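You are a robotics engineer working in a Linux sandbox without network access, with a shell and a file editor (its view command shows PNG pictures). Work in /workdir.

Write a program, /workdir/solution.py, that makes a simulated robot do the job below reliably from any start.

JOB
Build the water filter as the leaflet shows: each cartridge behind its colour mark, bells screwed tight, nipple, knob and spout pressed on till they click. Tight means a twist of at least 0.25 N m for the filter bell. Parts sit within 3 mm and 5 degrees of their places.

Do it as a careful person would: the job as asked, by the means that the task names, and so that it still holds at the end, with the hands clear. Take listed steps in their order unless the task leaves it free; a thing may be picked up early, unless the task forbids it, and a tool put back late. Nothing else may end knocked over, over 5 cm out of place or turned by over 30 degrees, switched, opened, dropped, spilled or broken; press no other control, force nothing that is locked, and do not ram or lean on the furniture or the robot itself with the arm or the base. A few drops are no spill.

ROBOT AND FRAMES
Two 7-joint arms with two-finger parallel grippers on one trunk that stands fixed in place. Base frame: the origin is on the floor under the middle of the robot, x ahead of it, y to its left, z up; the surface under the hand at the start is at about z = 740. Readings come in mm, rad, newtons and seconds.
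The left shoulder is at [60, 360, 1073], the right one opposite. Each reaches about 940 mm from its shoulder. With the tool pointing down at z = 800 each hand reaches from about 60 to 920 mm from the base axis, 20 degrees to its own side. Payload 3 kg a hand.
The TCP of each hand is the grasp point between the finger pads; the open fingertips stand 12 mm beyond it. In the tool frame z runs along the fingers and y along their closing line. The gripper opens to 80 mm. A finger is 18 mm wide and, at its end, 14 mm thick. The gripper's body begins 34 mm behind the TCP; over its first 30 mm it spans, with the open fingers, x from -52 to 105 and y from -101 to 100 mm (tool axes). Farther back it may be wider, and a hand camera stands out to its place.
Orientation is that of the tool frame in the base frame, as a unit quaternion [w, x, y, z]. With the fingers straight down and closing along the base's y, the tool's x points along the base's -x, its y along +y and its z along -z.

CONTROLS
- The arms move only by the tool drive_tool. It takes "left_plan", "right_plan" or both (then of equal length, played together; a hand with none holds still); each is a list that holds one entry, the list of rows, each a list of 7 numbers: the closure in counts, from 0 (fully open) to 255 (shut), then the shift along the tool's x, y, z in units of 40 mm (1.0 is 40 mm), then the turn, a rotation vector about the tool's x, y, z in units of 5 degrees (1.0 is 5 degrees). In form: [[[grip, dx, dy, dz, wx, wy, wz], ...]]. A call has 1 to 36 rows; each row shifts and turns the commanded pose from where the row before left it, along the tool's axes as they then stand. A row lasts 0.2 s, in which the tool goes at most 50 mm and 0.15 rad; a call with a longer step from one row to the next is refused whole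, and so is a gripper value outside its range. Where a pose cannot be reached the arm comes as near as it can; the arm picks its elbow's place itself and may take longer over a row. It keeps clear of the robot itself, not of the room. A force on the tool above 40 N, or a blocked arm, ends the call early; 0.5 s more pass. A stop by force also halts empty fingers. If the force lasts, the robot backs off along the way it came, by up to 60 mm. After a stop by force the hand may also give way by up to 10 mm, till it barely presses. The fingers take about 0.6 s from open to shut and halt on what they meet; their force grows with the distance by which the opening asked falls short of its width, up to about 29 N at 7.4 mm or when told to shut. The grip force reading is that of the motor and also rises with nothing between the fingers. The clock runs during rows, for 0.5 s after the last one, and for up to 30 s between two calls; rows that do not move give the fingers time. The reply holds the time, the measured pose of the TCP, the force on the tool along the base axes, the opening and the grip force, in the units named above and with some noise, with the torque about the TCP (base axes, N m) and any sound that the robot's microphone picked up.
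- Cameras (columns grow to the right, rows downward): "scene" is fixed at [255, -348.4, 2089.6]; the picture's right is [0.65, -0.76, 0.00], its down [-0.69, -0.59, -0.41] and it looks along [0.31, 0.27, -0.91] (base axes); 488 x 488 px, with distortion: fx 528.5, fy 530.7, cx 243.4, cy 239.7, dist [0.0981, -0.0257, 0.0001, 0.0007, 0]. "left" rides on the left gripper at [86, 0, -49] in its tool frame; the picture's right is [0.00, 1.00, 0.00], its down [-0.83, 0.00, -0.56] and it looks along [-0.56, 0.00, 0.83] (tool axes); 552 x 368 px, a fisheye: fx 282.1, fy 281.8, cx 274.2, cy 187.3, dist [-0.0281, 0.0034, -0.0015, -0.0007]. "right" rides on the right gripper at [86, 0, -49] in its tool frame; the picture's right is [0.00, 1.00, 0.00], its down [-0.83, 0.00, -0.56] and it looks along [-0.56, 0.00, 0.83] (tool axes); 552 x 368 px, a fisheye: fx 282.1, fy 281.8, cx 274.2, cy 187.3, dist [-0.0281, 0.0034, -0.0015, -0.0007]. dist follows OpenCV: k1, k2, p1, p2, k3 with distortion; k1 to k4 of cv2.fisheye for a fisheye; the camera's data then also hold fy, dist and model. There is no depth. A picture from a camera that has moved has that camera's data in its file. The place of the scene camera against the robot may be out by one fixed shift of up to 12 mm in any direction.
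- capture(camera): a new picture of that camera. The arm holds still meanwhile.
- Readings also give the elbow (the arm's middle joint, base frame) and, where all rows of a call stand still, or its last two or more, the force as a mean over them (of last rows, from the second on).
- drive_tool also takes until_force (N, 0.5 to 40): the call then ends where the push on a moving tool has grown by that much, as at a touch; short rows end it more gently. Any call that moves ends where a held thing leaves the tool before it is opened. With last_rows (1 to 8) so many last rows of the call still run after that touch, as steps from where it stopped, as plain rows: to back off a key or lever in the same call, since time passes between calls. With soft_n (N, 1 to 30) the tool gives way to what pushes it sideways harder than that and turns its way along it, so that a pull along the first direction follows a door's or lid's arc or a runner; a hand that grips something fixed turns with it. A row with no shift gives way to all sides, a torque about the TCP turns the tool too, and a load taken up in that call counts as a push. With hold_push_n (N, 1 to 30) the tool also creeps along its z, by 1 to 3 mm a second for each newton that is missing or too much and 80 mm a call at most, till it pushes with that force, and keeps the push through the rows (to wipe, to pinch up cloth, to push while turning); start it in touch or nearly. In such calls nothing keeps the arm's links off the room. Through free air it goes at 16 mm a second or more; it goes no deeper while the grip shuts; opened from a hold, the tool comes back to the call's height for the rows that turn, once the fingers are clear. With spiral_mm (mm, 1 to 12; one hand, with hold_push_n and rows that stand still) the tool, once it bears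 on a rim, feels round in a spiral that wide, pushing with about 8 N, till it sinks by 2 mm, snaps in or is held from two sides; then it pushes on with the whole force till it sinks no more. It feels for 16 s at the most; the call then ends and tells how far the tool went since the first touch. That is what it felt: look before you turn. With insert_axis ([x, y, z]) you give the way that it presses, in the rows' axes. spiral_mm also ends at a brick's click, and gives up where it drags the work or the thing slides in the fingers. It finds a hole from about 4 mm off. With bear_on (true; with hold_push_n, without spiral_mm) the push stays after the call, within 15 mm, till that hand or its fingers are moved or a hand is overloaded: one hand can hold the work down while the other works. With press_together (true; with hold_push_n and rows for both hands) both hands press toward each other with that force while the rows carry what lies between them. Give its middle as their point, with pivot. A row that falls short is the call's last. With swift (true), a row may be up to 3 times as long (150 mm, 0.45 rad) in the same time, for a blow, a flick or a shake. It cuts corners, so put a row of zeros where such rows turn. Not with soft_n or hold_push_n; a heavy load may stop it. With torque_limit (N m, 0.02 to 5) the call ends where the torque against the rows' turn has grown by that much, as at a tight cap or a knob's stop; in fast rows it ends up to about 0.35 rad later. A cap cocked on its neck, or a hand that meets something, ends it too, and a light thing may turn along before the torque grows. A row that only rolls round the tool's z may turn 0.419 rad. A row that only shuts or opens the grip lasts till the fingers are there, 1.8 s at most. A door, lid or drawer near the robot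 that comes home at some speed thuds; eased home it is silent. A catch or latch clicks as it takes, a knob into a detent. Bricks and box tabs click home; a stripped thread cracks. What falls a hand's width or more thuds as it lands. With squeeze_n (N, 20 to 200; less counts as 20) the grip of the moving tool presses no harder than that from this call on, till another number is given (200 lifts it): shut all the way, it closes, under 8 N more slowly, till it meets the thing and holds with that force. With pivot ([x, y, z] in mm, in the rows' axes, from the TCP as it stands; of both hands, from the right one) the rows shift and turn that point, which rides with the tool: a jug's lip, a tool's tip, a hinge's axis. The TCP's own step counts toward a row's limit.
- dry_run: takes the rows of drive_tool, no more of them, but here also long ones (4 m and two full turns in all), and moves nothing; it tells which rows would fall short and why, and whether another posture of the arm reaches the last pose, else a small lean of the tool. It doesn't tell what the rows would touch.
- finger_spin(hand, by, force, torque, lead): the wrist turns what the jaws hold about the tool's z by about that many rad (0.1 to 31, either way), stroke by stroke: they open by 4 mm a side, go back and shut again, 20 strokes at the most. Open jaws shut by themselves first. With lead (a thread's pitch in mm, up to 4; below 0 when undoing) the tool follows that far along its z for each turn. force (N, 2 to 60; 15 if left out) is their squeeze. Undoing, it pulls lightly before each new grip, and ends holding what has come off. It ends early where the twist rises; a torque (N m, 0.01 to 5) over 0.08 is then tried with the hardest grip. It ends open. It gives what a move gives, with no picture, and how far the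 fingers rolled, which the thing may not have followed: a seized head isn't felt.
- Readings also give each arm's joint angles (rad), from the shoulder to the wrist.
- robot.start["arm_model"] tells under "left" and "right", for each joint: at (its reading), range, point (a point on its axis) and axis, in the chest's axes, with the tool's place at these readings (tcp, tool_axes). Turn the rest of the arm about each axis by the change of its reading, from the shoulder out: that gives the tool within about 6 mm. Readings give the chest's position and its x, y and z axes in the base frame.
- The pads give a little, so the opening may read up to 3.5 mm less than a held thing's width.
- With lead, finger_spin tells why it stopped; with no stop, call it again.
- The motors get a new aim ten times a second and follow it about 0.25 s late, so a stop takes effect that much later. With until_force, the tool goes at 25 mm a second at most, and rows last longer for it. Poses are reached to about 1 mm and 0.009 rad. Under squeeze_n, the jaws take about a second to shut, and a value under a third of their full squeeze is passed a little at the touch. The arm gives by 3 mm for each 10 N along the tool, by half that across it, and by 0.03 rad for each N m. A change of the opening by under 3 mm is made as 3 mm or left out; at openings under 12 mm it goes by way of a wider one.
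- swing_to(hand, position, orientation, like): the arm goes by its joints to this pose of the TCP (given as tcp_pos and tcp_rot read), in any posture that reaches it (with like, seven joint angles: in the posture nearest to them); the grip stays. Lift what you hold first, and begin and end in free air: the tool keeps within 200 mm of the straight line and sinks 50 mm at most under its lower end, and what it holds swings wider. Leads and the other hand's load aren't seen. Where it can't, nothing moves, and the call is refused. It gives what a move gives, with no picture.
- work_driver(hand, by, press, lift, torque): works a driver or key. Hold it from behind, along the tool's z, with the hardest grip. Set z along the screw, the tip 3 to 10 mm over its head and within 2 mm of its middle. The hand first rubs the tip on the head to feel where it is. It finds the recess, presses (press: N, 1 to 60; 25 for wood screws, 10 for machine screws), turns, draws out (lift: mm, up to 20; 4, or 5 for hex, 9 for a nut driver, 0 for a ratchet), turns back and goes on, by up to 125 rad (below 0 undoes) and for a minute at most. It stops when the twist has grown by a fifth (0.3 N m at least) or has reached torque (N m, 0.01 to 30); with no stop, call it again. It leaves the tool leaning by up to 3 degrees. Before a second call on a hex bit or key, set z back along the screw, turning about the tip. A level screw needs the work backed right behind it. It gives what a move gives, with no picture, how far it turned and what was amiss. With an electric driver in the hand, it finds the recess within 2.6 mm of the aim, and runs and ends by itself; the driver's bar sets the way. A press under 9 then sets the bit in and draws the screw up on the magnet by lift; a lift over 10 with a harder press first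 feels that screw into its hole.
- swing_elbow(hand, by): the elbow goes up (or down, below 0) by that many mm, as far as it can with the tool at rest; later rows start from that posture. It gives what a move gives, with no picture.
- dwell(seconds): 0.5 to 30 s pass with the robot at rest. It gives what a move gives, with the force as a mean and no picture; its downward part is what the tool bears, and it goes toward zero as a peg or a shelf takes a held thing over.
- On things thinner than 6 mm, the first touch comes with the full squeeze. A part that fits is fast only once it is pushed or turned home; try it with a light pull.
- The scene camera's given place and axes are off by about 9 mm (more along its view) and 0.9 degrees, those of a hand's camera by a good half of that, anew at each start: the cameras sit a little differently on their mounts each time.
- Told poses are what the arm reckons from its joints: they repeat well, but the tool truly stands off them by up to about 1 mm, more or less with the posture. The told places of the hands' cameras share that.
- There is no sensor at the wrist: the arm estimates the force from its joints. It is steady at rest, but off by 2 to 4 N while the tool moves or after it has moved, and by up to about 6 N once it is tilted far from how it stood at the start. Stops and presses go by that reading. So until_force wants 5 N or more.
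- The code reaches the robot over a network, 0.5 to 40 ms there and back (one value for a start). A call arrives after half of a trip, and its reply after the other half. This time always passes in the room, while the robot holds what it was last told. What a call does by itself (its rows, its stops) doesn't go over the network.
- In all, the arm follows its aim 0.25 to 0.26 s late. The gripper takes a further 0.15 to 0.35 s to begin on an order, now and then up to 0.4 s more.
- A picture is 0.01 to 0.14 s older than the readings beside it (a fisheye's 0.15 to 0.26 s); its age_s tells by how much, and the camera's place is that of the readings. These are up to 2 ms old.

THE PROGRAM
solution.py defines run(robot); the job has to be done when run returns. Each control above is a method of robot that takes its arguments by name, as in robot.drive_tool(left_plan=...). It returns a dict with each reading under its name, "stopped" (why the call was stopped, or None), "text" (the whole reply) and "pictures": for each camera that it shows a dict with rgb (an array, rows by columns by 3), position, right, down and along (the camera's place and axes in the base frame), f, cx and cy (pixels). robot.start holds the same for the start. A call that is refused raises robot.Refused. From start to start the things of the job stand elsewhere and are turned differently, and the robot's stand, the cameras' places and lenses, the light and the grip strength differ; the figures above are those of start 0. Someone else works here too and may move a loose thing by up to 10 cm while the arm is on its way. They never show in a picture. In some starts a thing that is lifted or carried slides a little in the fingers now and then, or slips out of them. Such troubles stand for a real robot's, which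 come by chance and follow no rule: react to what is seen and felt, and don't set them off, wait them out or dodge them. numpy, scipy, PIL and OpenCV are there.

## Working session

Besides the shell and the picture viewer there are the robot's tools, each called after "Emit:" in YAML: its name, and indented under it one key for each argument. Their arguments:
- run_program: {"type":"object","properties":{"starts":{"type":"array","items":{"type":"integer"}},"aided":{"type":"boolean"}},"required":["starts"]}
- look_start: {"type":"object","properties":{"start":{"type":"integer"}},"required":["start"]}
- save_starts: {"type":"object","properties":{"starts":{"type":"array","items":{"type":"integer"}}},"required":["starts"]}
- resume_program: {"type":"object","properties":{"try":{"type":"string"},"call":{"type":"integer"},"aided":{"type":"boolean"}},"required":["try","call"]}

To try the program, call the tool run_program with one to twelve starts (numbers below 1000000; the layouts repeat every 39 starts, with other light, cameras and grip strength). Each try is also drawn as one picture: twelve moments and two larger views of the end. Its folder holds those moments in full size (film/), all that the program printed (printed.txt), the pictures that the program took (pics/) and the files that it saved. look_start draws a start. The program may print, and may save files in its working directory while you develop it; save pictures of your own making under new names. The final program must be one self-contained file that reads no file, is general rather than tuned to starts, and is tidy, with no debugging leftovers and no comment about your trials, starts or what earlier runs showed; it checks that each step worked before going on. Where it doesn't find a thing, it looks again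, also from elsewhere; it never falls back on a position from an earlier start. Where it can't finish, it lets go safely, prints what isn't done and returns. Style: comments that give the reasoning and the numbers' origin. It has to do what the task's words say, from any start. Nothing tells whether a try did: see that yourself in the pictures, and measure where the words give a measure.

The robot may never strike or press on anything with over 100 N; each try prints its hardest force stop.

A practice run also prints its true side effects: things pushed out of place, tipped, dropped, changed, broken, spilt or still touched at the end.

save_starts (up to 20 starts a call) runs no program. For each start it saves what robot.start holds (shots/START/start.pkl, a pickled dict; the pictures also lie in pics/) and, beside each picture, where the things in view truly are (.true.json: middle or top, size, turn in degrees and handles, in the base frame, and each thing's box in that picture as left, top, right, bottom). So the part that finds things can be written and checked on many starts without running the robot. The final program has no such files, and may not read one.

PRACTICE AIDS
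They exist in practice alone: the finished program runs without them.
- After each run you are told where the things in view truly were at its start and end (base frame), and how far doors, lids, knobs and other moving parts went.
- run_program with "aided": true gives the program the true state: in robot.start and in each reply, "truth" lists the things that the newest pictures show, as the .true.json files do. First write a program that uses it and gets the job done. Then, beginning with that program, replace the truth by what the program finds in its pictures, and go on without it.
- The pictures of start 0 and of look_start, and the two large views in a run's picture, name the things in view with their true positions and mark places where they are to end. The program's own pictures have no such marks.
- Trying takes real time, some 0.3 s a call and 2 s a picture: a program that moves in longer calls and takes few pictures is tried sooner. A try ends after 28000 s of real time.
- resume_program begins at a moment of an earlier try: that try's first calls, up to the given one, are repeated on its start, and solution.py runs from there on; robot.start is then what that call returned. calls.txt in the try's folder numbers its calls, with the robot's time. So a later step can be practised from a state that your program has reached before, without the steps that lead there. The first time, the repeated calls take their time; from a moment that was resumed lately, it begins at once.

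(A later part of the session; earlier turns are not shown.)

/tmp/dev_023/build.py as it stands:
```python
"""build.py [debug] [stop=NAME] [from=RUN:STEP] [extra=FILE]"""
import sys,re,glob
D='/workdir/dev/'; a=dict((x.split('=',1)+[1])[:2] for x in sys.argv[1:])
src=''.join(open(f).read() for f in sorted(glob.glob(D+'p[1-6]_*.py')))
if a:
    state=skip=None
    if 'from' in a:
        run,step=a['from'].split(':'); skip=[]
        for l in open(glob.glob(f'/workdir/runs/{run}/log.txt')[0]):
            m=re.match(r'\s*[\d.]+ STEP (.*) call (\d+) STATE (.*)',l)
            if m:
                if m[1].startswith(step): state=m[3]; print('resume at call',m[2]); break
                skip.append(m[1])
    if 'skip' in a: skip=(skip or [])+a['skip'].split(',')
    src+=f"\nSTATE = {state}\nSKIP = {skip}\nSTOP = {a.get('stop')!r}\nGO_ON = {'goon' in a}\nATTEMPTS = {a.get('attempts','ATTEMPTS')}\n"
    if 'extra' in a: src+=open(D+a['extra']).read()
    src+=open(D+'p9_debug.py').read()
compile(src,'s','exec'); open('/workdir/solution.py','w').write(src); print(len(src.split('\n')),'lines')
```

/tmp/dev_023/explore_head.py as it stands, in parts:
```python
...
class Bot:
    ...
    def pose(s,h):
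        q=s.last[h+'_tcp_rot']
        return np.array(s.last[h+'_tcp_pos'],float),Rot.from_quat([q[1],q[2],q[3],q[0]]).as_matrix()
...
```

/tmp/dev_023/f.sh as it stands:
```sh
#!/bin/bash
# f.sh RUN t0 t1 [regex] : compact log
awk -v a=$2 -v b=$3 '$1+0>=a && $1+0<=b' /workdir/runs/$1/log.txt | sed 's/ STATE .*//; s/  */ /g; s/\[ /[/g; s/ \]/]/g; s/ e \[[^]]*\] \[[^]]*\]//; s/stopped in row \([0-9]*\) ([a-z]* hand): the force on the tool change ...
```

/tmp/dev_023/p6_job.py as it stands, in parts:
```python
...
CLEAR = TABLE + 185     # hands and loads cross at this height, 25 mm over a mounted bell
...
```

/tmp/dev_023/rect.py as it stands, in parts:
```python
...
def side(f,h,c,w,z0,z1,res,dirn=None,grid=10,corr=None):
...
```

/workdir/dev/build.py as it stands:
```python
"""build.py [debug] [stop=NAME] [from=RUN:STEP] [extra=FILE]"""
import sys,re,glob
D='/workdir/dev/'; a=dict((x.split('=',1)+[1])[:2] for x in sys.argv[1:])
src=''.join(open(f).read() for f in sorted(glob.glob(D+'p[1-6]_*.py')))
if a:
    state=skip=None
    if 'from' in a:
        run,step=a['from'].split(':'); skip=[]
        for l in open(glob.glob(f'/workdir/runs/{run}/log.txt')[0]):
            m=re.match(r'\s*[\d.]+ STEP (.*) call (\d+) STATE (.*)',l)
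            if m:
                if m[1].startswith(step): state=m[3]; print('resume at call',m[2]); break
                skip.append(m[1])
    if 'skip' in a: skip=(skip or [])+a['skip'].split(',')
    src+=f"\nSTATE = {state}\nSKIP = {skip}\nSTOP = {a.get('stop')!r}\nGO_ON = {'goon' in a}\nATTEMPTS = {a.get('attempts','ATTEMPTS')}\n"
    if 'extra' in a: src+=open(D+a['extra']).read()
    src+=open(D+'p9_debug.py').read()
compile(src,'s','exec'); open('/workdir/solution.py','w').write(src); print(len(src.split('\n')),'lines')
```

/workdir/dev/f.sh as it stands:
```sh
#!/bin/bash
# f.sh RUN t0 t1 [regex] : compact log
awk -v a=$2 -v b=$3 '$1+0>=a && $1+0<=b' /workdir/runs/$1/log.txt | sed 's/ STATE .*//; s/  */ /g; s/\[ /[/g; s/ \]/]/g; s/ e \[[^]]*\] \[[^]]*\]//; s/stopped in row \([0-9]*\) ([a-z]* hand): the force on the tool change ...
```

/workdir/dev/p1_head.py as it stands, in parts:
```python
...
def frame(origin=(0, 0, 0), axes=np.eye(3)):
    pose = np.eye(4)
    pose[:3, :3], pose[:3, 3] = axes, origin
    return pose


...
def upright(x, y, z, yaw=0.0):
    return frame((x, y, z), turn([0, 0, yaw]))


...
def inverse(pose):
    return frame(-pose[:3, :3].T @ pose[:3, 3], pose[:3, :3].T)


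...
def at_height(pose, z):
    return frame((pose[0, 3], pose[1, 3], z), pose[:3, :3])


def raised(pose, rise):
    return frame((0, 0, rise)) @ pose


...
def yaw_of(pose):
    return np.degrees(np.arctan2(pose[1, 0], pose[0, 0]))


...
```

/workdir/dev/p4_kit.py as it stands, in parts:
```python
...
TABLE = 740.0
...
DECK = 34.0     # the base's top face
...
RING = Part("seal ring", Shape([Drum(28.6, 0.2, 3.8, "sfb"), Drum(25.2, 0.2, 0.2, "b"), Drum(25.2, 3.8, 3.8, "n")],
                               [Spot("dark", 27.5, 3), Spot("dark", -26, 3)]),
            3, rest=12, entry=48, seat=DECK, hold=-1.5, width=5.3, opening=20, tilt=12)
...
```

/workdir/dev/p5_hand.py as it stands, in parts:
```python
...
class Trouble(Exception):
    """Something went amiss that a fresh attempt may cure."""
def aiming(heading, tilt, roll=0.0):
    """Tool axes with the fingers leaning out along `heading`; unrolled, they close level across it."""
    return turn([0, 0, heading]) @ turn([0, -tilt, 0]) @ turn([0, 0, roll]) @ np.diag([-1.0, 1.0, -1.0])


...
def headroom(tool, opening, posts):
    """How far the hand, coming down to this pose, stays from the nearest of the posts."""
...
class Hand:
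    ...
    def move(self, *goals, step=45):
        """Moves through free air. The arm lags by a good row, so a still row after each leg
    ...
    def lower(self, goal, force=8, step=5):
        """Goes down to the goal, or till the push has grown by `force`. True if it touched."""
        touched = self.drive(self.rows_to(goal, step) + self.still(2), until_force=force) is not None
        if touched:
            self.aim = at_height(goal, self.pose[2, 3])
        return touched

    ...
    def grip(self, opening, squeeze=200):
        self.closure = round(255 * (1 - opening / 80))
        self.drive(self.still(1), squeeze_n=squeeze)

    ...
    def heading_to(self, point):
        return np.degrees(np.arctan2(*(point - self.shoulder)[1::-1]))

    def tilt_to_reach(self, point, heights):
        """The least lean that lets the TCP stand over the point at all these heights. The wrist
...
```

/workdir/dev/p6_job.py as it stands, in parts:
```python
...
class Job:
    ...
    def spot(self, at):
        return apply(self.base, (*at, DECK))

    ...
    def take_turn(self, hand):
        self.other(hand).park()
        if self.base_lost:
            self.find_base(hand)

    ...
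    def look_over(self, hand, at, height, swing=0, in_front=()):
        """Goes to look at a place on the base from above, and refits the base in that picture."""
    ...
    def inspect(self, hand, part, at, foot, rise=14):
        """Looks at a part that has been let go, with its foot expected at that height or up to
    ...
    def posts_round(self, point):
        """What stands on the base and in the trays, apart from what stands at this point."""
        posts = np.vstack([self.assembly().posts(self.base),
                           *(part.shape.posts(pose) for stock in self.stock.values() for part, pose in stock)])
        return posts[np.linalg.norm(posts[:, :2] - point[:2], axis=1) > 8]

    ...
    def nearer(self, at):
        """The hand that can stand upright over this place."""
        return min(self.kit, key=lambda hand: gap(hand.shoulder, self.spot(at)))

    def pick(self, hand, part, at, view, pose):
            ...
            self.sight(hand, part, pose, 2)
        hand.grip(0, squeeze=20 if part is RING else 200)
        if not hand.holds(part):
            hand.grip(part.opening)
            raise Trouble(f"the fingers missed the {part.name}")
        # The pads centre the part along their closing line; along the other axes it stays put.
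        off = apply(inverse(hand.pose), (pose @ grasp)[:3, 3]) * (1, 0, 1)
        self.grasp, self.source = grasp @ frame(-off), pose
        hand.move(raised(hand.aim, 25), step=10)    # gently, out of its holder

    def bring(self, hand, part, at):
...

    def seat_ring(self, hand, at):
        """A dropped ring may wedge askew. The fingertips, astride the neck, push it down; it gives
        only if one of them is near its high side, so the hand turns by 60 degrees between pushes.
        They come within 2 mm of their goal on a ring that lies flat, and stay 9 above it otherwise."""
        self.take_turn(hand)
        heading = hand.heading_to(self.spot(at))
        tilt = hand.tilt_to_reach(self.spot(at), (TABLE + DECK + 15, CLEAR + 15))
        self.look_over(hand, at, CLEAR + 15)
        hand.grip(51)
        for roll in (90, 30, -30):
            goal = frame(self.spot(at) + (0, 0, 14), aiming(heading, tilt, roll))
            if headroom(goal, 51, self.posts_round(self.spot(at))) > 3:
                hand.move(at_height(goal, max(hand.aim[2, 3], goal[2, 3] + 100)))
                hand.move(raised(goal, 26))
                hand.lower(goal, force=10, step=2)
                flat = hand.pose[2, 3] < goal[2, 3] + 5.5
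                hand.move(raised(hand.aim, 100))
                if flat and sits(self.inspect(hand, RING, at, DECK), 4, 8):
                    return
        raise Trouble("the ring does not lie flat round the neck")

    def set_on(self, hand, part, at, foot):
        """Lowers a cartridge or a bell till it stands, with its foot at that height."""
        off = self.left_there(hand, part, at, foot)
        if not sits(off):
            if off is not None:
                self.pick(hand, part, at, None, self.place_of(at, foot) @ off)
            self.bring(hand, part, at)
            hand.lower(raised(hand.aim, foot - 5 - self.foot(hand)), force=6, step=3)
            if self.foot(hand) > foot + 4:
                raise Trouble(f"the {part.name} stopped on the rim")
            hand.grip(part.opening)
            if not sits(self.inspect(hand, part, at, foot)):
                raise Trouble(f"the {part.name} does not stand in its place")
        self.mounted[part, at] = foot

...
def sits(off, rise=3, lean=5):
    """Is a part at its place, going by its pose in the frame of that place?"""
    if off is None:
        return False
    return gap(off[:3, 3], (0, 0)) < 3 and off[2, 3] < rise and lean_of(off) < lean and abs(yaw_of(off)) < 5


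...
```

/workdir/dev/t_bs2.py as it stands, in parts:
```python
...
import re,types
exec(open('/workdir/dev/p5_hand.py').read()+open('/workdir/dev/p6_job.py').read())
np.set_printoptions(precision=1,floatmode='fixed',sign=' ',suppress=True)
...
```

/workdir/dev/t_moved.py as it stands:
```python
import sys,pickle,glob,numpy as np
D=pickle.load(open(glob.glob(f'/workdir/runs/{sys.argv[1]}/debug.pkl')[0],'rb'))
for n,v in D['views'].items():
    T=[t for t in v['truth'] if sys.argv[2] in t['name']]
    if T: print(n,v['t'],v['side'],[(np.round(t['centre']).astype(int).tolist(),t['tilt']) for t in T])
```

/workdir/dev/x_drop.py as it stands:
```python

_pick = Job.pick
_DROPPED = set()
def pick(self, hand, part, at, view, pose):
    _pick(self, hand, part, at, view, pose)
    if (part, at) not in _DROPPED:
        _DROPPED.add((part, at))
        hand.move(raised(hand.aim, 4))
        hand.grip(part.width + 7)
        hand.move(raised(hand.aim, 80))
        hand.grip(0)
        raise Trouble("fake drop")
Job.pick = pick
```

View /workdir/runs/029_start1041/film.png

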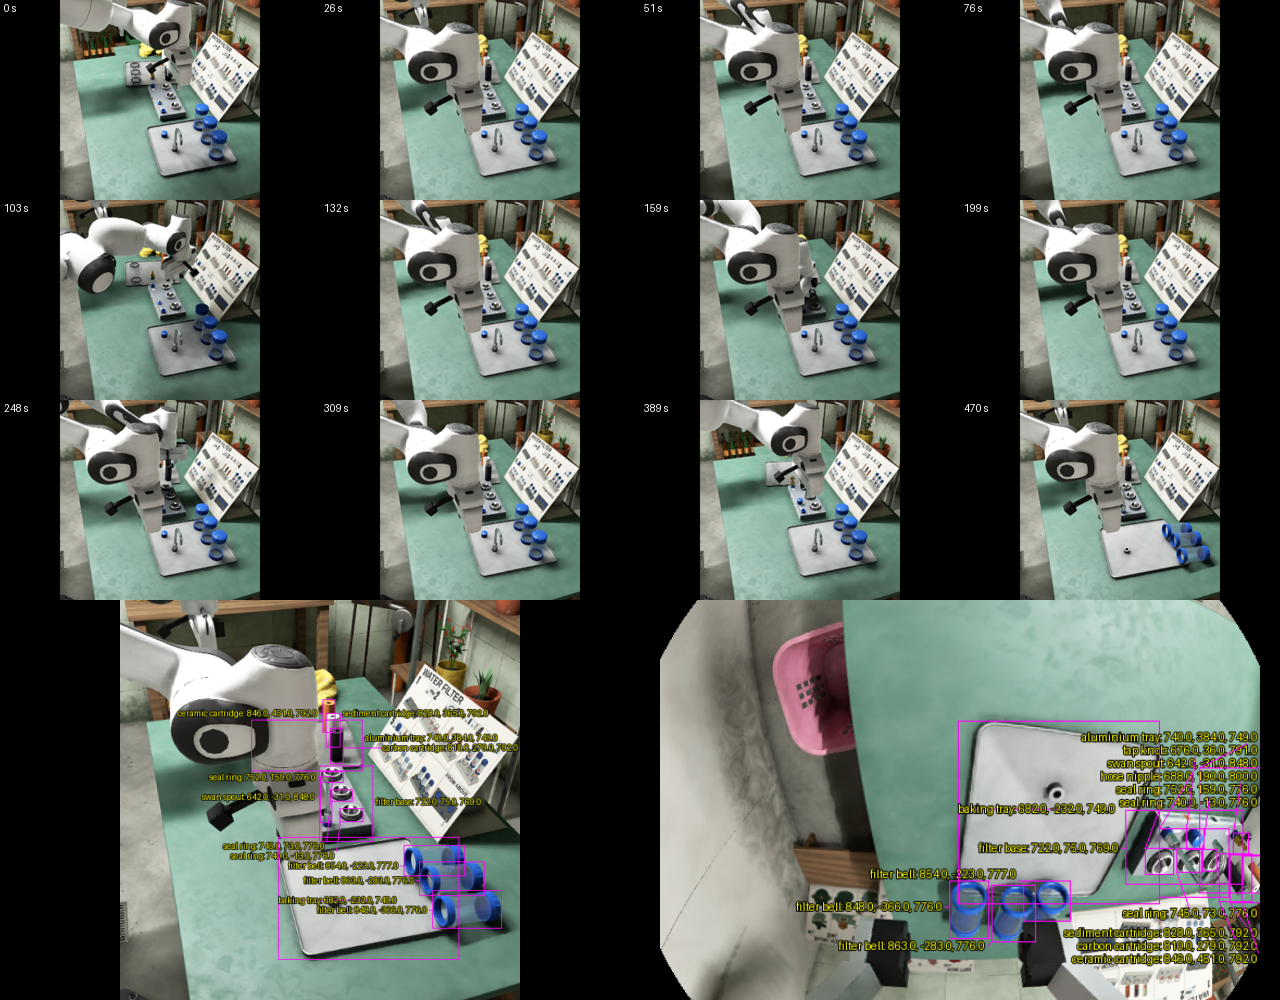

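```bash
cd /workdir; W=210 dev/f.sh 029_start1041 395 445; echo; W=210 dev/f.sh 029_start1044 428 460; echo;  W=210 dev/f.sh 029_start1045 436 465
```

```text
 395.3 #240 r [597.8 -244.2 1060.5] hd-0 tl0 F [0.12, 1.01, 0.46] o 36.0 g 0.0 
 399.4 #241 r [644.3 -253.1 932.3] hd105 tl2 F [-0.46, -0.44, 1.56] o 36.0 g 0.0 
 399.4 fit spout v242 sc 0.79 [645.01 -247.2 744.97] lean [-0.06 -2.55] yaw -94.2 vs exp [-0.37 0.06 -0.04] [-0.14 0.05 0.32] | err [-0.17 0.7 -1.39] tilt 2 yaw -4.0
 400.6 #243 r [644.8 -251.6 916.] hd106 tl3 F [-1.42, -0.55, 0.05] o 36.0 g 0.0 
 404.2 #244 r [643.8 -251.7 850.7] hd106 tl3 F [0.63, 0.85, -0.3] o 36.0 g 0.1 
 404.2 fit spout v245 sc 0.83 [645.26 -247.85 745.1] lean [-0.26 -2.33] yaw -94.1 vs exp [0.62 0.3 0.16] [0.22 -0.21 0.08] | err [-0.13 0.32 -1.14] tilt 2 yaw -4.0
 405.4 #246 r [644. -251.7 850.8] hd106 tl3 F [0.53, 0.98, 0.12] o 9.4 g 33.3 
 406.9 #247 r [644.2 -252.3 875.9] hd106 tl3 F [1.54, 0.32, -2.27] o 9.4 g 32.9 
 408.0 #248 r [644.3 -251.9 879.9] hd106 tl3 F [0.39, 1.16, -0.79] o 9.4 g 33.0 
 409.1 #249 r [644.3 -251.9 879.9] hd106 tl3 F [0.33, 1.27, -0.58] o 16.2 g 0.0 
 410.4 #250 r [643.7 -251.9 959.7] hd106 tl3 F [0.27, -0.66, 0.8] o 16.2 g 0.0 
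 411.6 #251 r [643.8 -251.8 959.6] hd106 tl3 F [0.47, -0.77, 0.37] o 0.0 g 23.8 
 411.6 PRINT spout: fake drop
 415.3 #252 r [527.1 -164.6 1060.2] hd-0 tl0 F [0.18, 0.59, -0.44] o 0.0 g 23.6 
 421.7 #254 r [527.2 -164.6 1060.1] hd-0 tl0 F [-0.1, 0.57, -0.5] o 36.0 g 0.0 
 425.6 #255 r [649.5 -259.5 930.9] hd103 tl3 F [-1.23, -1.04, 0.39] o 36.0 g 0.1 
 425.6 fit spout v256 sc 0.81 [644.87 -246.2 745.13] lean [-0.38 -4.86] yaw -94.0 vs exp [-2.49 0.66 0.02] [0.07 2.38 -0.51] | err [-1.63 2.87 -5.6] tilt 6 yaw -4.0
 426.8 #257 r [644.9 -254.9 916.1] hd106 tl5 F [-1.47, -1.51, 1.52] o 36.0 g 0.0 
 430.3 #258 r [644. -255.8 851.4] hd106 tl5 F [1.11, -1.66, 2.41] o 36.0 g 0.1 
 430.3 fit spout v259 sc 0.73 [644.46 -244.85 745.2] lean [-0.02 -5.23] yaw -89.2 vs exp [-0.56 -0.41 0.02] [-0.02 0.36 0.78] | err [0.83 4.7 -5.75] tilt 7 yaw -4.0
 431.6 #260 r [644.1 -256. 851.3] hd106 tl5 F [1.03, -1.71, 2.77] o 9.4 g 32.7 
 433.1 #261 r [643.8 -255.4 875.6] hd105 tl5 F [1.9, 2.2, -4.14] o 9.4 g 32.5 
 437.4 #262 r [643.3 -41.4 1032.7] hd16 tl0 F [0.14, -0.55, -0.41] o 9.4 g 32.7 
 437.4 fit spout v263 sc 0.62 [643.95 -41.8 928.8] lean [0.02 0.08] yaw 175.2 vs exp [-0.04 0.81 2.72] [0.2 0.01 -0.76] | err [4.08 1.72 -3.19] tilt 2 yaw -93.0
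 437.4 fit base v263 sc 0.71 [721.29 74.54 739.99] lean [0. 0.] yaw -94.3 vs exp [0.34 0.02 -0.01] [-0. -0. 0.23] | err [-0.71 -0.46 -0.01] tilt 0 yaw -94.0
 439.5 #264 r [670.6 -33.7 904.] hd16 tl0 F [-0.06, 0.17, -0.79] o 9.4 g 33.2 
 439.5 fit spout v265 sc 0.45 [671.46 -33.76 800.44] lean [-0.12 0.] yaw 175.8 vs exp [0.18 -0.06 0.34] [0.07 -0.06 0.14] | err [3.39 1.36 -2.62] tilt 2 yaw -92.0
 440.6 #266 l [479.3 378.9 1059.2] hd0 tl0 F [-1.4, 1.3, 0.94] o 79.6 g 0.2 
 443.6 #267 l [569.1 183.4 943.8] hd-65 tl40 F [0.0, 0.19, -0.61] o 79.6 g 0.1 

 431.5 #255 r [472.8 -313.3 1060.2] hd0 tl0 F [-0.91, 1.71, 0.96] o 0.0 g 24.1 
 440.1 #257 r [472.8 -313.3 1060.1] hd0 tl0 F [-0.46, 1.81, 0.3] o 35.9 g 0.1 
 444.3 #258 r [606.3 -431. 932.1] hd108 tl2 F [-1.57, 3.06, -0.26] o 35.9 g 0.0 
 444.3 fit spout v259 sc 0.81 [600.84 -419.14 745.07] lean [0.57 -3.99] yaw -90.0 vs exp [-1.26 -1.26 0.02] [-0.57 1.49 -0.04] | err [-0.44 2.92 -5.12] tilt 5 yaw 1.0
 445.5 #260 r [602. -426.5 915.9] hd110 tl4 F [-1.55, 0.69, -0.18] o 35.9 g 0.1 
 449.0 #261 r [602. -426.6 851.5] hd110 tl4 F [-0.65, 0.7, -0.12] o 35.9 g 0.0 
 449.0 fit spout v262 sc 0.72 [600.11 -418.26 745.05] lean [0.65 -3.73] yaw -85.3 vs exp [0.76 0.04 0.03] [0.18 -0.22 0.65] | err [0.29 5.21 -5.02] tilt 6 yaw 1.0
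 450.2 #263 r [601.9 -426.7 851.3] hd110 tl4 F [-0.6, 0.63, 0.89] o 9.4 g 32.7 
 451.8 #264 r [601.7 -426.4 875.9] hd110 tl4 F [0.42, 2.32, -5.46] o 9.4 g 33.1 
 456.1 #265 r [571.9 -194.9 1032.] hd21 tl0 F [-0.77, 1.26, -1.56] o 9.4 g 33.2 
 456.1 fit spout v266 sc 0.61 [571.65 -195.36 928.08] lean [0.25 -0.15] yaw -179.3 vs exp [-0.05 0.64 2.58] [-0.08 0. -0.51] | err [2.96 0.09 -2.8] tilt 1 yaw -90.0
 456.1 fit base v266 sc 0.67 [636.73 -73.06 739.98] lean [0. 0.] yaw -88.9 vs exp [0.43 1.46 -0.02] [-0. -0. -0.] | err [0.73 -1.06 -0.02] tilt 0 yaw -89.0
 458.2 #267 r [596.5 -186.2 903.7] hd22 tl0 F [-1.9, 1.81, -2.11] o 9.4 g 33.0 
 458.2 fit spout v268 sc 0.44 [596.58 -186.68 799.88] lean [0.05 -0.11] yaw -179.5 vs exp [0.09 0.1 0.1] [0.09 -0.03 -0.62] | err [3.64 0.9 -2.1] tilt 2 yaw -89.0

 436.3 #255 r [590.7 -263.5 960.2] hd106 tl3 F [0.41, 1.25, 0.71] o 0.0 g 32.5 
 436.3 PRINT spout: fake drop
 440.0 #256 r [470.9 -170.5 1059.2] hd0 tl0 F [0.36, 0.95, -1.0] o 0.0 g 32.8 
 451.0 #258 r [470.9 -170.3 1060.4] hd-0 tl0 F [0.35, 0.4, -1.26] o 36.0 g 0.0 
 454.9 #259 r [592.9 -266.4 932.] hd104 tl3 F [0.93, 0.67, 1.44] o 36.0 g 0.0 
 454.9 fit spout v260 sc 0.77 [591.47 -257.69 745.05] lean [-0.42 -3.56] yaw -94.9 vs exp [-1.23 0.2 -0.] [0.16 1.08 -0.81] | err [-0.51 2. -4.9] tilt 4 yaw -4.0
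 456.1 #261 r [590.4 -264.9 916.] hd105 tl4 F [0.66, 0.31, 1.8] o 36.0 g 0.0 
 459.7 #262 r [590.8 -263.5 851.8] hd105 tl4 F [0.97, -0.25, 2.39] o 36.0 g 0.0 
 459.7 fit spout v263 sc 0.76 [591.17 -257.11 745.05] lean [-0.36 -3.34] yaw -96.8 vs exp [0.25 -0.28 0.02] [-0.15 -0.23 0.02] | err [-1.74 2.96 -3.77] tilt 4 yaw -4.0
 460.9 #264 r [590.7 -263.5 851.8] hd105 tl4 F [0.93, -0.21, 2.18] o 9.3 g 43.9 
 462.4 #265 r [590.5 -263.3 875.8] hd105 tl4 F [0.01, 2.28, -1.78] o 9.3 g 44.2 
```

```bash
cd /workdir; W=190 dev/f.sh 029_start1052 228 365 | grep -v "fit base" | cut -c1-200
```

```text
 228.1 #135 l [597.2 182. 790.5] hd-7 tl12 F [-0.3, 0.16, 0.37] o 5.3 g 20.4 
 231.3 #136 l [658.8 -46. 938.1] hd-37 tl12 F [1.0, -0.82, 0.64] o 5.3 g 20.8 
 231.3 fit ring v137 sc 0.87 [675.69 -24.68 926.45] lean [-0.24 -0.15] yaw -37.0 vs exp [-0.06 0.49 1.63] [0.21 -0.01 0.] | err [-0.31 1.32 1.45] tilt 1 yaw -127.0
 231.3 fit ring v137 sc 0.89 [676.15 -24.67 926.14] lean [-0.47 -0.61] yaw -37.0 vs exp [0.3 0.77 1.31] [0.72 0.08 -0.] | err [0.14 1.31 1.14] tilt 1 yaw -127.0
 234.7 #138 l [679.4 -61.6 812.3] hd-38 tl12 F [1.17, -0.04, 0.94] o 5.3 g 20.6 
 234.7 fit ring v139 sc 0.68 [696.64 -40.72 799.92] lean [0.22 0.14] yaw -37.5 vs exp [-0.02 -0.19 0.1] [0.06 -0.01 0.] | err [0.65 2.28 0.92] tilt 0 yaw -128.0
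 234.7 fit ring v139 sc 0.71 [696.46 -40.77 800.22] lean [1.2 -0.81] yaw -37.5 vs exp [-0.13 -0.34 0.39] [0.22 1.35 -0.] | err [0.51 2.2 1.22] tilt 0 yaw -128.0
 237.5 #140 l [679.5 -61.2 806.9] hd-37 tl13 F [-0.04, 0.2, 1.76] o 5.3 g 20.5 
 238.8 #141 l [679.5 -61. 803.3] hd-37 tl13 F [0.15, 0.72, 2.24] o 5.3 g 21.0 
 240.3 #142 l [679. -61.8 803.5] hd-37 tl13 F [-0.79, -0.13, 2.26] o 11.7 g 0.2 
 244.7 #143 l [480.2 381.5 1057.6] hd-0 tl0 F [0.79, -1.58, 1.25] o 12.2 g 0.1 
 247.7 #144 r [699.1 -41.2 939.8] hd26 tl0 F [-0.35, 0.73, 0.06] o 51.0 g 0.1 
 248.6 #146 r [699.1 -41.4 940.1] hd26 tl0 F [-1.48, 0.73, -0.18] o 51.0 g 0.0 
 251.9 #147 r [696. -41.6 939.2] hd117 tl0 F [-0.71, 0.78, -0.75] o 51.0 g 0.0 
 253.4 #148 r [695.3 -40.5 814.5] hd116 tl0 F [-0.18, 1.06, 0.37] o 51.0 g 0.1 
 255.8 #149 r [694.7 -41.1 803.7] hd116 tl0 F [0.1, 0.1, 1.6] o 51.2 g 0.6 ["TOUCH row 9
 257.4 #150 r [695.4 -41.3 903.1] hd117 tl0 F [-0.39, 2.14, 0.31] o 51.0 g 0.0 
 259.9 #151 r [696.2 -41.6 903.4] hd56 tl0 F [-0.42, 1.11, 0.06] o 51.0 g 0.1 
 261.2 #152 r [695.8 -41.4 813.7] hd57 tl0 F [-0.07, 0.59, -0.41] o 51.0 g 0.2 
 264.8 #153 r [696.7 -40.8 791.6] hd56 tl1 F [-3.17, -0.5, 7.53] o 50.8 g 0.0 
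 266.3 #154 r [696.1 -41.5 887.7] hd56 tl0 F [-0.91, 1.36, -0.21] o 51.0 g 0.1 
 267.6 #155 r [695.9 -41.7 912.6] hd56 tl0 F [-0.07, 1.45, -1.09] o 51.0 g 0.1 
 269.2 #156 r [696.3 -41.2 939.8] hd52 tl0 F [0.22, 1.43, -0.46] o 51.0 g 0.1 
 269.2 fit ring v157 sc 0.66 [696.41 -42.37 782.98] lean [-0.82 -0.78] yaw 176.2 vs exp [-0.67 0.79 8.98] [-0.83 0.76 0.] | err [-3.62 1.6 -1.02] tilt 21 yaw -134.0
 271.9 #158 r [695.4 -41.1 939.9] hd-4 tl0 F [-0.49, 0.14, -0.01] o 51.0 g 0.1 
 273.4 #159 r [694.9 -41.8 814.4] hd-4 tl0 F [-0.26, 1.71, -0.59] o 51.0 g 0.0 
 276.0 #160 r [696.5 -40.3 800.3] hd-3 tl0 F [1.0, 3.0, 0.2] o 51.3 g 0.9 ["TOUCH row 10
 277.6 #161 r [696.5 -41.4 899.7] hd-3 tl0 F [-0.65, 0.26, -0.59] o 51.0 g 0.1 
 277.6 PRINT seal ring 1: the ring does not lie flat round the neck
 279.1 #162 r [696.3 -41.2 929.8] hd-3 tl0 F [-1.01, 0.63, -1.63] o 51.0 g 0.0 
 282.4 #163 r [479.8 -379.7 1060.4] hd-0 tl0 F [-0.83, 1.62, -0.85] o 51.0 g 0.1 
 283.4 #164 l [480.5 381.1 1057.7] hd-0 tl0 F [0.68, 0.52, 1.54] o 20.2 g 0.0 
 286.5 #165 l [695.3 -41.9 940.] hd-57 tl0 F [0.54, -0.14, 1.14] o 20.2 g 0.1 
 286.5 fit ring v166 sc 0.60 [697.44 -40.55 786.5] lean [1.62 -1.23] yaw 175.8 vs exp [-0.51 -0.14 12.5] [-1.11 -1.71 0.] | err [-3.5 3.41 2.5] tilt 21 yaw -131.0
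 290.0 #167 l [481. 380. 1060.7] hd-0 tl0 F [1.13, -1.28, 2.06] o 20.2 g 0.0 
 293.0 #168 r [695. -39.6 940.] hd27 tl0 F [-0.83, 1.02, 0.35] o 51.0 g 0.1 
 293.9 #170 r [695. -39.6 940.1] hd27 tl0 F [-1.37, 1.32, 0.41] o 51.0 g 0.2 
 297.2 #171 r [696.2 -41.2 939.6] hd117 tl0 F [-0.04, 1.63, -0.31] o 51.0 g 0.0 
 298.7 #172 r [695.8 -41.8 814.1] hd117 tl0 F [0.31, 0.72, -0.67] o 51.0 g 0.0 
 302.1 #173 r [695.8 -41.8 794.6] hd117 tl1 F [-1.2, 0.6, 3.1] o 50.8 g 0.1 ["TOUCH row 14
 303.6 #174 r [696.5 -41.8 893.7] hd117 tl0 F [-0.48, 1.14, 0.59] o 51.0 g 0.2 
 306.2 #175 r [695.5 -42. 893.7] hd57 tl0 F [-0.9, 1.44, 0.58] o 51.0 g 0.0 
 307.5 #176 r [695.7 -41.5 814.5] hd57 tl0 F [-1.07, 1.34, -0.11] o 51.0 g 0.0 
 310.9 #177 r [696.5 -41.2 792.2] hd57 tl0 F [-0.8, 1.6, 2.4] o 51.0 g 0.0 ["TOUCH row 14
 312.4 #178 r [695.5 -41.6 891.8] hd57 tl0 F [-1.12, 1.71, -0.56] o 51.0 g 0.1 
 313.8 #179 r [695.9 -41.3 916.6] hd57 tl0 F [0.08, 1.25, -0.73] o 51.0 g 0.1 
 316.5 #180 r [695.7 -41.8 940.] hd1 tl0 F [-0.39, 0.99, -0.24] o 51.0 g 0.1 
 316.5 fit ring v181 sc 0.66 [696.19 -42.17 789.84] lean [1.76 -0.52] yaw 175.8 vs exp [-0.43 0.53 15.84] [-0.39 -1.79 0.] | err [-3.75 0.81 6.84] tilt 19 yaw -139.0
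 318.1 #182 r [695.7 -41.6 939.9] hd-4 tl0 F [-0.9, 0.89, -0.59] o 51.0 g 0.1 
 319.6 #183 r [696. -41.7 814.2] hd-4 tl0 F [-1.14, 1.3, -0.81] o 51.0 g 0.1 
 322.4 #184 r [695. -40. 799.2] hd-4 tl0 F [1.5, 4.0, 1.3] o 51.2 g 0.4 ["TOUCH row 11
 323.9 #185 r [695.6 -42. 899.2] hd-3 tl0 F [-0.73, 0.81, -0.18] o 51.0 g 0.0 
 323.9 PRINT seal ring 1: the ring does not lie flat round the neck
 325.4 #186 r [695.8 -41.2 929.6] hd-3 tl0 F [-0.22, 0.83, -0.51] o 51.0 g 0.0 
 328.8 #187 r [479.3 -379.2 1059.7] hd-0 tl0 F [-0.06, 1.45, -1.29] o 51.0 g 0.0 
 329.5 #188 l [481.2 379.7 1060.6] hd-0 tl0 F [-0.09, 0.09, 0.68] o 20.2 g 0.1 
 332.7 #189 l [696.4 -41. 939.7] hd-32 tl0 F [1.83, 0.5, 1.06] o 20.2 g 0.1 
 332.7 fit ring v190 sc 0.68 [697.08 -40.3 784.44] lean [0.03 -0.25] yaw 175.9 vs exp [-0.15 0.09 10.44] [-0.25 -0.04 0.] | err [-0.92 2.69 1.44] tilt 17 yaw -143.0
 336.4 #191 l [481.5 380.5 1060.] hd-1 tl0 F [1.42, -0.62, 1.99] o 20.2 g 0.2 
 339.3 #192 r [696.4 -39.7 939.8] hd27 tl0 F [-0.64, 1.17, -0.29] o 51.0 g 0.0 
 340.2 #194 r [696.3 -39.8 939.7] hd26 tl0 F [-1.18, 0.87, -0.52] o 51.0 g 0.2 
 343.5 #195 r [696.4 -42.1 939.7] hd117 tl0 F [-0.31, 2.4, 0.84] o 51.0 g 0.1 
 345.1 #196 r [695.3 -42.1 813.5] hd117 tl0 F [-1.43, 0.56, 0.01] o 51.0 g 0.0 
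 347.4 #197 r [694.9 -41.3 803.4] hd117 tl0 F [-0.7, 1.0, 1.9] o 51.2 g 0.1 ["TOUCH row 9
 349.0 #198 r [695.4 -41.7 903.2] hd117 tl0 F [-1.02, 1.2, 0.28] o 51.0 g 0.1 
 351.5 #199 r [696.5 -41.7 902.9] hd57 tl0 F [-0.88, 1.04, -0.32] o 51.0 g 0.0 
 352.9 #200 r [695. -42.3 814.5] hd57 tl0 F [-1.26, 1.2, 0.79] o 51.0 g 0.0 
 356.6 #201 r [696.1 -41.3 790.5] hd56 tl0 F [-3.13, 0.27, 6.62] o 51.0 g 0.1 
 358.1 #202 r [696. -41.1 887.] hd56 tl0 F [-0.98, 1.75, -0.29] o 51.0 g 0.0 
 359.5 #203 r [696. -41. 912.8] hd56 tl0 F [-0.32, 0.39, -2.14] o 51.0 g 0.0 
 361.6 #204 r [695.9 -41.9 939.7] hd27 tl0 F [-1.01, 0.75, 0.53] o 51.0 g 0.0 
 361.6 fit ring v205 sc 0.89 [695.68 -41.33 774.98] lean [-0.38 -0.42] yaw 175.9 vs exp [0.45 -0.11 0.98] [-0.44 0.34 0.] | err [-0.34 -0.35 0.98] tilt 0 yaw -144.0
 361.6 STEP nipple call 205
 365.0 #206 r [478.6 -378.9 1060.6] hd-0 tl0 F [-0.88, 1.39, -0.57] o 51.0 g 0.0 
```

```bash
cd /workdir; python3 dev/show.py 029_start1052 145 157 166 169 181 190 193 205 028_start1050 75 93 96 104 sc=3 "box=(360,300)" cols=4
```

```text
(no output)
```

View /workdir/v/a.png

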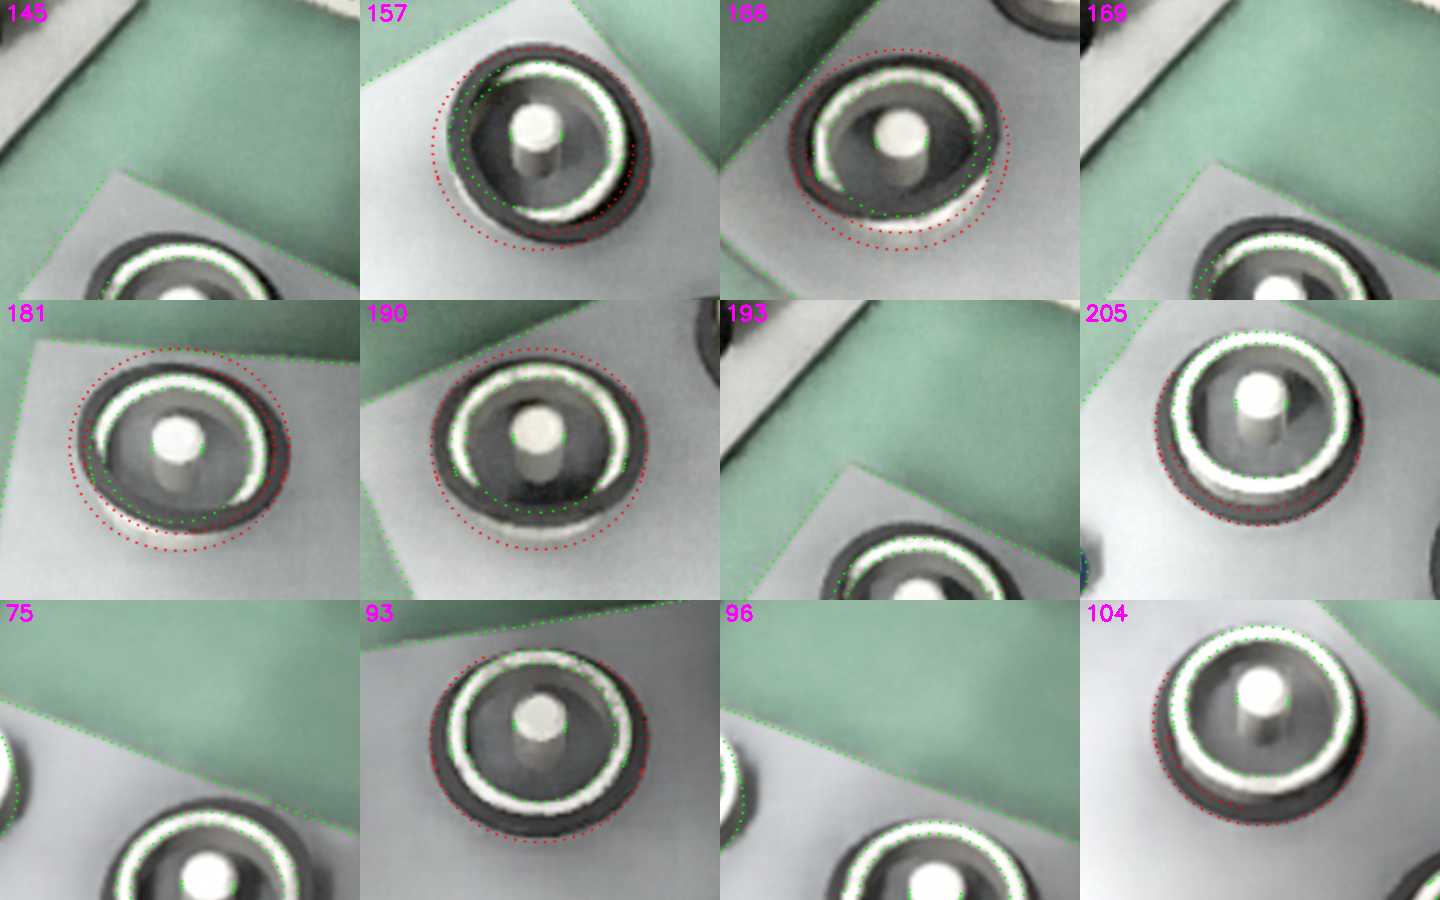

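```bash
cd /workdir; cp -r dev /tmp/dev_028; python3 - <<'E'
import re
p='/workdir/dev/p6_job.py'; s=open(p).read()
old=s[s.index('    def seat_ring('):s.index('    def set_on(')]
new='''    def seat_ring(self, hand, at):
        """A dropped ring may wedge askew. The fingertips, astride the neck, push it down; it gives
        only if one of them is near its high side, so the hand turns by 60 degrees between pushes.
        They come within 2 mm of their goal on a ring that lies flat, and stay 9 above it otherwise."""
        self.take_turn(hand)
        heading = hand.heading_to(self.spot(at))
        tilt = hand.tilt_to_reach(self.spot(at), (TABLE + DECK + 15, CLEAR + 15))
        self.look_over(hand, at, CLEAR + 15)
        for roll in (90, 30, -30):
            goal = frame(self.spot(at) + (0, 0, 14), aiming(heading, tilt, roll))
            if headroom(goal, 51, self.posts_round(self.spot(at))) > 3:
                hand.move(at_height(goal, max(hand.aim[2, 3], goal[2, 3] + 100)))
                hand.move(raised(goal, 26))
                if self.failures:
                    self.centre_ring(hand, goal)
                hand.grip(51)
                hand.lower(goal, force=10, step=2)
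                flat = hand.pose[2, 3] < goal[2, 3] + 5.5
                hand.move(raised(hand.aim, 100))
                if flat and sits(self.inspect(hand, RING, at, DECK), 4, 8):
                    return
        raise Trouble("the ring does not lie flat round the neck")

    def centre_ring(self, hand, goal):
        """No push helps a ring that hangs on the neck's rim by one side. The jaws close on it to
        a little under its 57 mm, which brings that side out over the rim."""
        hand.grip(70)
        hand.lower(goal, step=2)
        hand.grip(55, squeeze=20)
        hand.grip(62)
        hand.move(raised(goal, 26), step=15)

'''
s=s.replace(old,new)
old='''        hand.move(raised(hand.aim, 25), step=10)    # gently, out of its holder
'''
new='''        # A part that leans in its holder would bind there, so it is set upright before it is drawn out.
        held = hand.pose @ inverse(self.grasp)
        straight = upright(*held[:3, 3], yaw_of(held)) @ self.grasp
        hand.move(straight, raised(straight, 25), step=10)
'''
assert old in s; s=s.replace(old,new)
open(p,'w').write(s)
E
cat > dev/x_seat.py <<'E'

_ONCE = []
def drop_ring(self, hand, at):
    self.failures += 1
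    self.seat_ring(self.nearer(at), at)
    raise KeyboardInterrupt
Job.drop_ring = drop_ring
E
python3 dev/build.py debug "from=029_start1052:seal ring 1" extra=x_seat.py; sed -n 140,146p runs/029_start1052/calls.txt | cut -c1-120
```

```text
resume at call 111
1187 lines
140 237.5 s drive_tool
141 238.8 s drive_tool
142 240.3 s drive_tool
143 244.7 s drive_tool
144 247.7 s drive_tool
145 247.7 s capture
146 248.6 s drive_tool
```

Emit:
resume_program:
  try: "029_start1052"
  call: 143
  aided: true

```text
start 1052: the program ran to its end; ended at 289 s after 26 calls; force stops 0; side effects: none; picture: runs/030_start1052/film.png
truly, at the start (base frame, mm): filter base middle [666.0, -125.0, 769.0], turned -94.0 degrees; seal ring middle [611.0, 297.0, 754.0], turned -97.0 degrees; sediment cartridge middle [787.0, 186.0, 792.0], turned -97.0 degrees; seal ring middle [601.0, 209.0, 754.0], turned -97.0 degrees; carbon cartridge middle [776.0, 99.0, 792.0], turned -97.0 degrees; seal ring middle [590.0, 122.0, 754.0], turned -97.0 degrees; ceramic cartridge middle [798.0, 274.0, 792.0], turned -97.0 degrees; filter bell middle [775.0, -337.0, 804.0], turned -90.0 degrees; filter bell middle [775.0, -425.0, 804.0], turned -90.0 degrees; filter bell middle [775.0, -513.0, 804.0], turned -90.0 degrees; hose nipple middle [689.0, 128.0, 770.0], turned -97.0 degrees; swan spout middle [620.0, -477.0, 817.0], turned 0.0 degrees; tap knob middle [600.0, -355.0, 755.0], turned -90.0 degrees; baking tray middle [690.0, -425.0, 749.0], turned -90.0 degrees
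truly, at the end (base frame, mm): filter base middle [665.0, -125.0, 769.0], turned -94.0 degrees; seal ring middle [689.0, -127.0, 776.0], turned -133.0 degrees; sediment cartridge middle [787.0, 186.0, 792.0], turned -97.0 degrees; seal ring middle [696.0, -41.0, 776.0], turned -131.0 degrees; carbon cartridge middle [776.0, 99.0, 792.0], turned -97.0 degrees; seal ring middle [682.0, -213.0, 776.0], turned -134.0 degrees; ceramic cartridge middle [798.0, 274.0, 792.0], turned -97.0 degrees; filter bell middle [775.0, -337.0, 804.0], turned -90.0 degrees; filter bell middle [775.0, -425.0, 804.0], turned -90.0 degrees; filter bell middle [775.0, -513.0, 804.0], turned -90.0 degrees; hose nipple middle [689.0, 128.0, 770.0], turned -97.0 degrees; swan spout middle [620.0, -477.0, 817.0], turned 0.0 degrees; tap knob middle [600.0, -355.0, 755.0], turned -90.0 degrees; filter leaflet middle [956.0, -134.0, 873.0], turned -90.0 degrees; aluminium tray middle [698.0, 197.0, 749.0], turned -97.0 degrees; baking tray middle [690.0, -425.0, 749.0], turned -90.0 degrees
end 289 s, 25 calls
```

```bash
cd /workdir; W=200 dev/f.sh 030_start1052 0 999 | grep -v "fit base"; python3 dev/t_moved.py 030_start1052 "seal ring"
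```

```text
 245.8 #0 l [480.4 381.4 1057.8] hd-0 tl0 F [1.09, -2.24, 1.39] o 12.2 g 0.0 
 245.8 #0 r [480.5 -380. 1060.] hd0 tl0 F [0.24, 1.32, -1.01] o 51.0 g 0.1 
 245.8 STEP seal ring 1 call 0
 248.7 #1 r [696.9 -43.1 939.5] hd26 tl0 F [-0.46, 2.0, 0.56] o 51.0 g 0.0 
 252.2 #3 r [696.2 -42.3 939.7] hd117 tl0 F [-0.31, 1.42, -0.89] o 51.0 g 0.1 
 253.8 #4 r [695.7 -40.7 814.] hd116 tl0 F [0.11, 1.02, 0.14] o 51.0 g 0.1 
 254.9 #5 r [695.7 -40.7 814.] hd117 tl0 F [-0.25, 0.8, 0.48] o 70.0 g 0.1 
 258.6 #6 r [696.1 -41.5 787.1] hd117 tl0 F [-0.52, 1.49, 1.76] o 70.0 g 0.2 
 260.2 #7 r [696.1 -41. 787.5] hd117 tl0 F [-0.18, 2.0, 1.81] o 56.8 g 6.6 
 261.1 #8 r [696.8 -42.4 787.2] hd117 tl0 F [-0.34, 1.91, 1.36] o 61.7 g 0.1 
 262.4 #9 r [696.7 -42.4 813.4] hd117 tl0 F [-0.12, 0.26, -0.27] o 61.7 g 0.1 
 263.6 #10 r [696.7 -42.3 813.4] hd117 tl0 F [-0.07, 0.49, -0.09] o 50.7 g 0.0 
 265.8 #11 r [696.3 -41.9 800.1] hd117 tl0 F [-0.4, 1.0, 1.1] o 50.7 g 0.2 ["TOUCH row 9
 267.4 #12 r [695.5 -41.7 899.9] hd117 tl0 F [0.03, 1.73, -0.18] o 50.7 g 0.1 
 269.9 #13 r [697.6 -41.8 899.6] hd57 tl0 F [-0.06, 1.95, -1.01] o 50.7 g 0.0 
 271.3 #14 r [695.4 -41.7 814.2] hd57 tl0 F [-0.15, 1.11, -0.4] o 50.7 g 0.0 
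 272.4 #15 r [695.4 -41.8 814.1] hd57 tl0 F [-0.18, 0.64, -0.34] o 69.7 g 0.0 
 276.1 #16 r [695.5 -41.8 788.] hd57 tl0 F [-0.36, 0.62, 1.16] o 69.7 g 0.0 
 277.7 #17 r [695.9 -42. 788.3] hd56 tl0 F [0.01, 0.13, 0.72] o 56.4 g 6.6 
 278.8 #18 r [695.1 -41.7 787.7] hd57 tl0 F [0.32, -0.67, 0.46] o 62.4 g 0.1 
 280.1 #19 r [695.5 -41.6 814.3] hd57 tl0 F [-0.88, 1.29, -2.24] o 62.4 g 0.0 
 281.3 #20 r [695.5 -41.6 814.2] hd57 tl0 F [-1.05, 1.39, -2.17] o 51.3 g 0.1 
 285.0 #21 r [695.8 -41.8 790.4] hd57 tl0 F [-2.44, -0.6, 5.41] o 51.7 g 0.9 
 286.5 #22 r [695. -42. 887.3] hd56 tl0 F [-0.67, 1.36, -0.46] o 51.3 g 0.1 
 287.9 #23 r [695.3 -42. 912.] hd56 tl0 F [0.49, 1.03, -0.54] o 51.3 g 0.0 
 289.4 #24 r [695.8 -41.3 940.1] hd52 tl0 F [-0.64, 0.97, -2.31] o 51.3 g 0.0 
 289.4 fit ring v25 sc 0.98 [695.46 -41.57 775.43] lean [-0.03 0.03] yaw 176.2 vs exp [-0.12 -0.04 1.43] [0.03 0.03 -0.] | err [-0.54 -0.57 1.43] tilt 0 yaw -131.0
2 248.7 right [([689, -127, 776], 0), ([698, -43, 785], 19), ([682, -213, 776], 0)]
25 289.4 right [([689, -127, 776], 0), ([696, -41, 776], 0), ([682, -213, 776], 0)]
```

```bash
cd /workdir; python3 dev/build.py debug goon attempts=4 skip=seal,cartridge,setting,screwing,knob extra=x_drop.py
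```

```text
1193 lines
```

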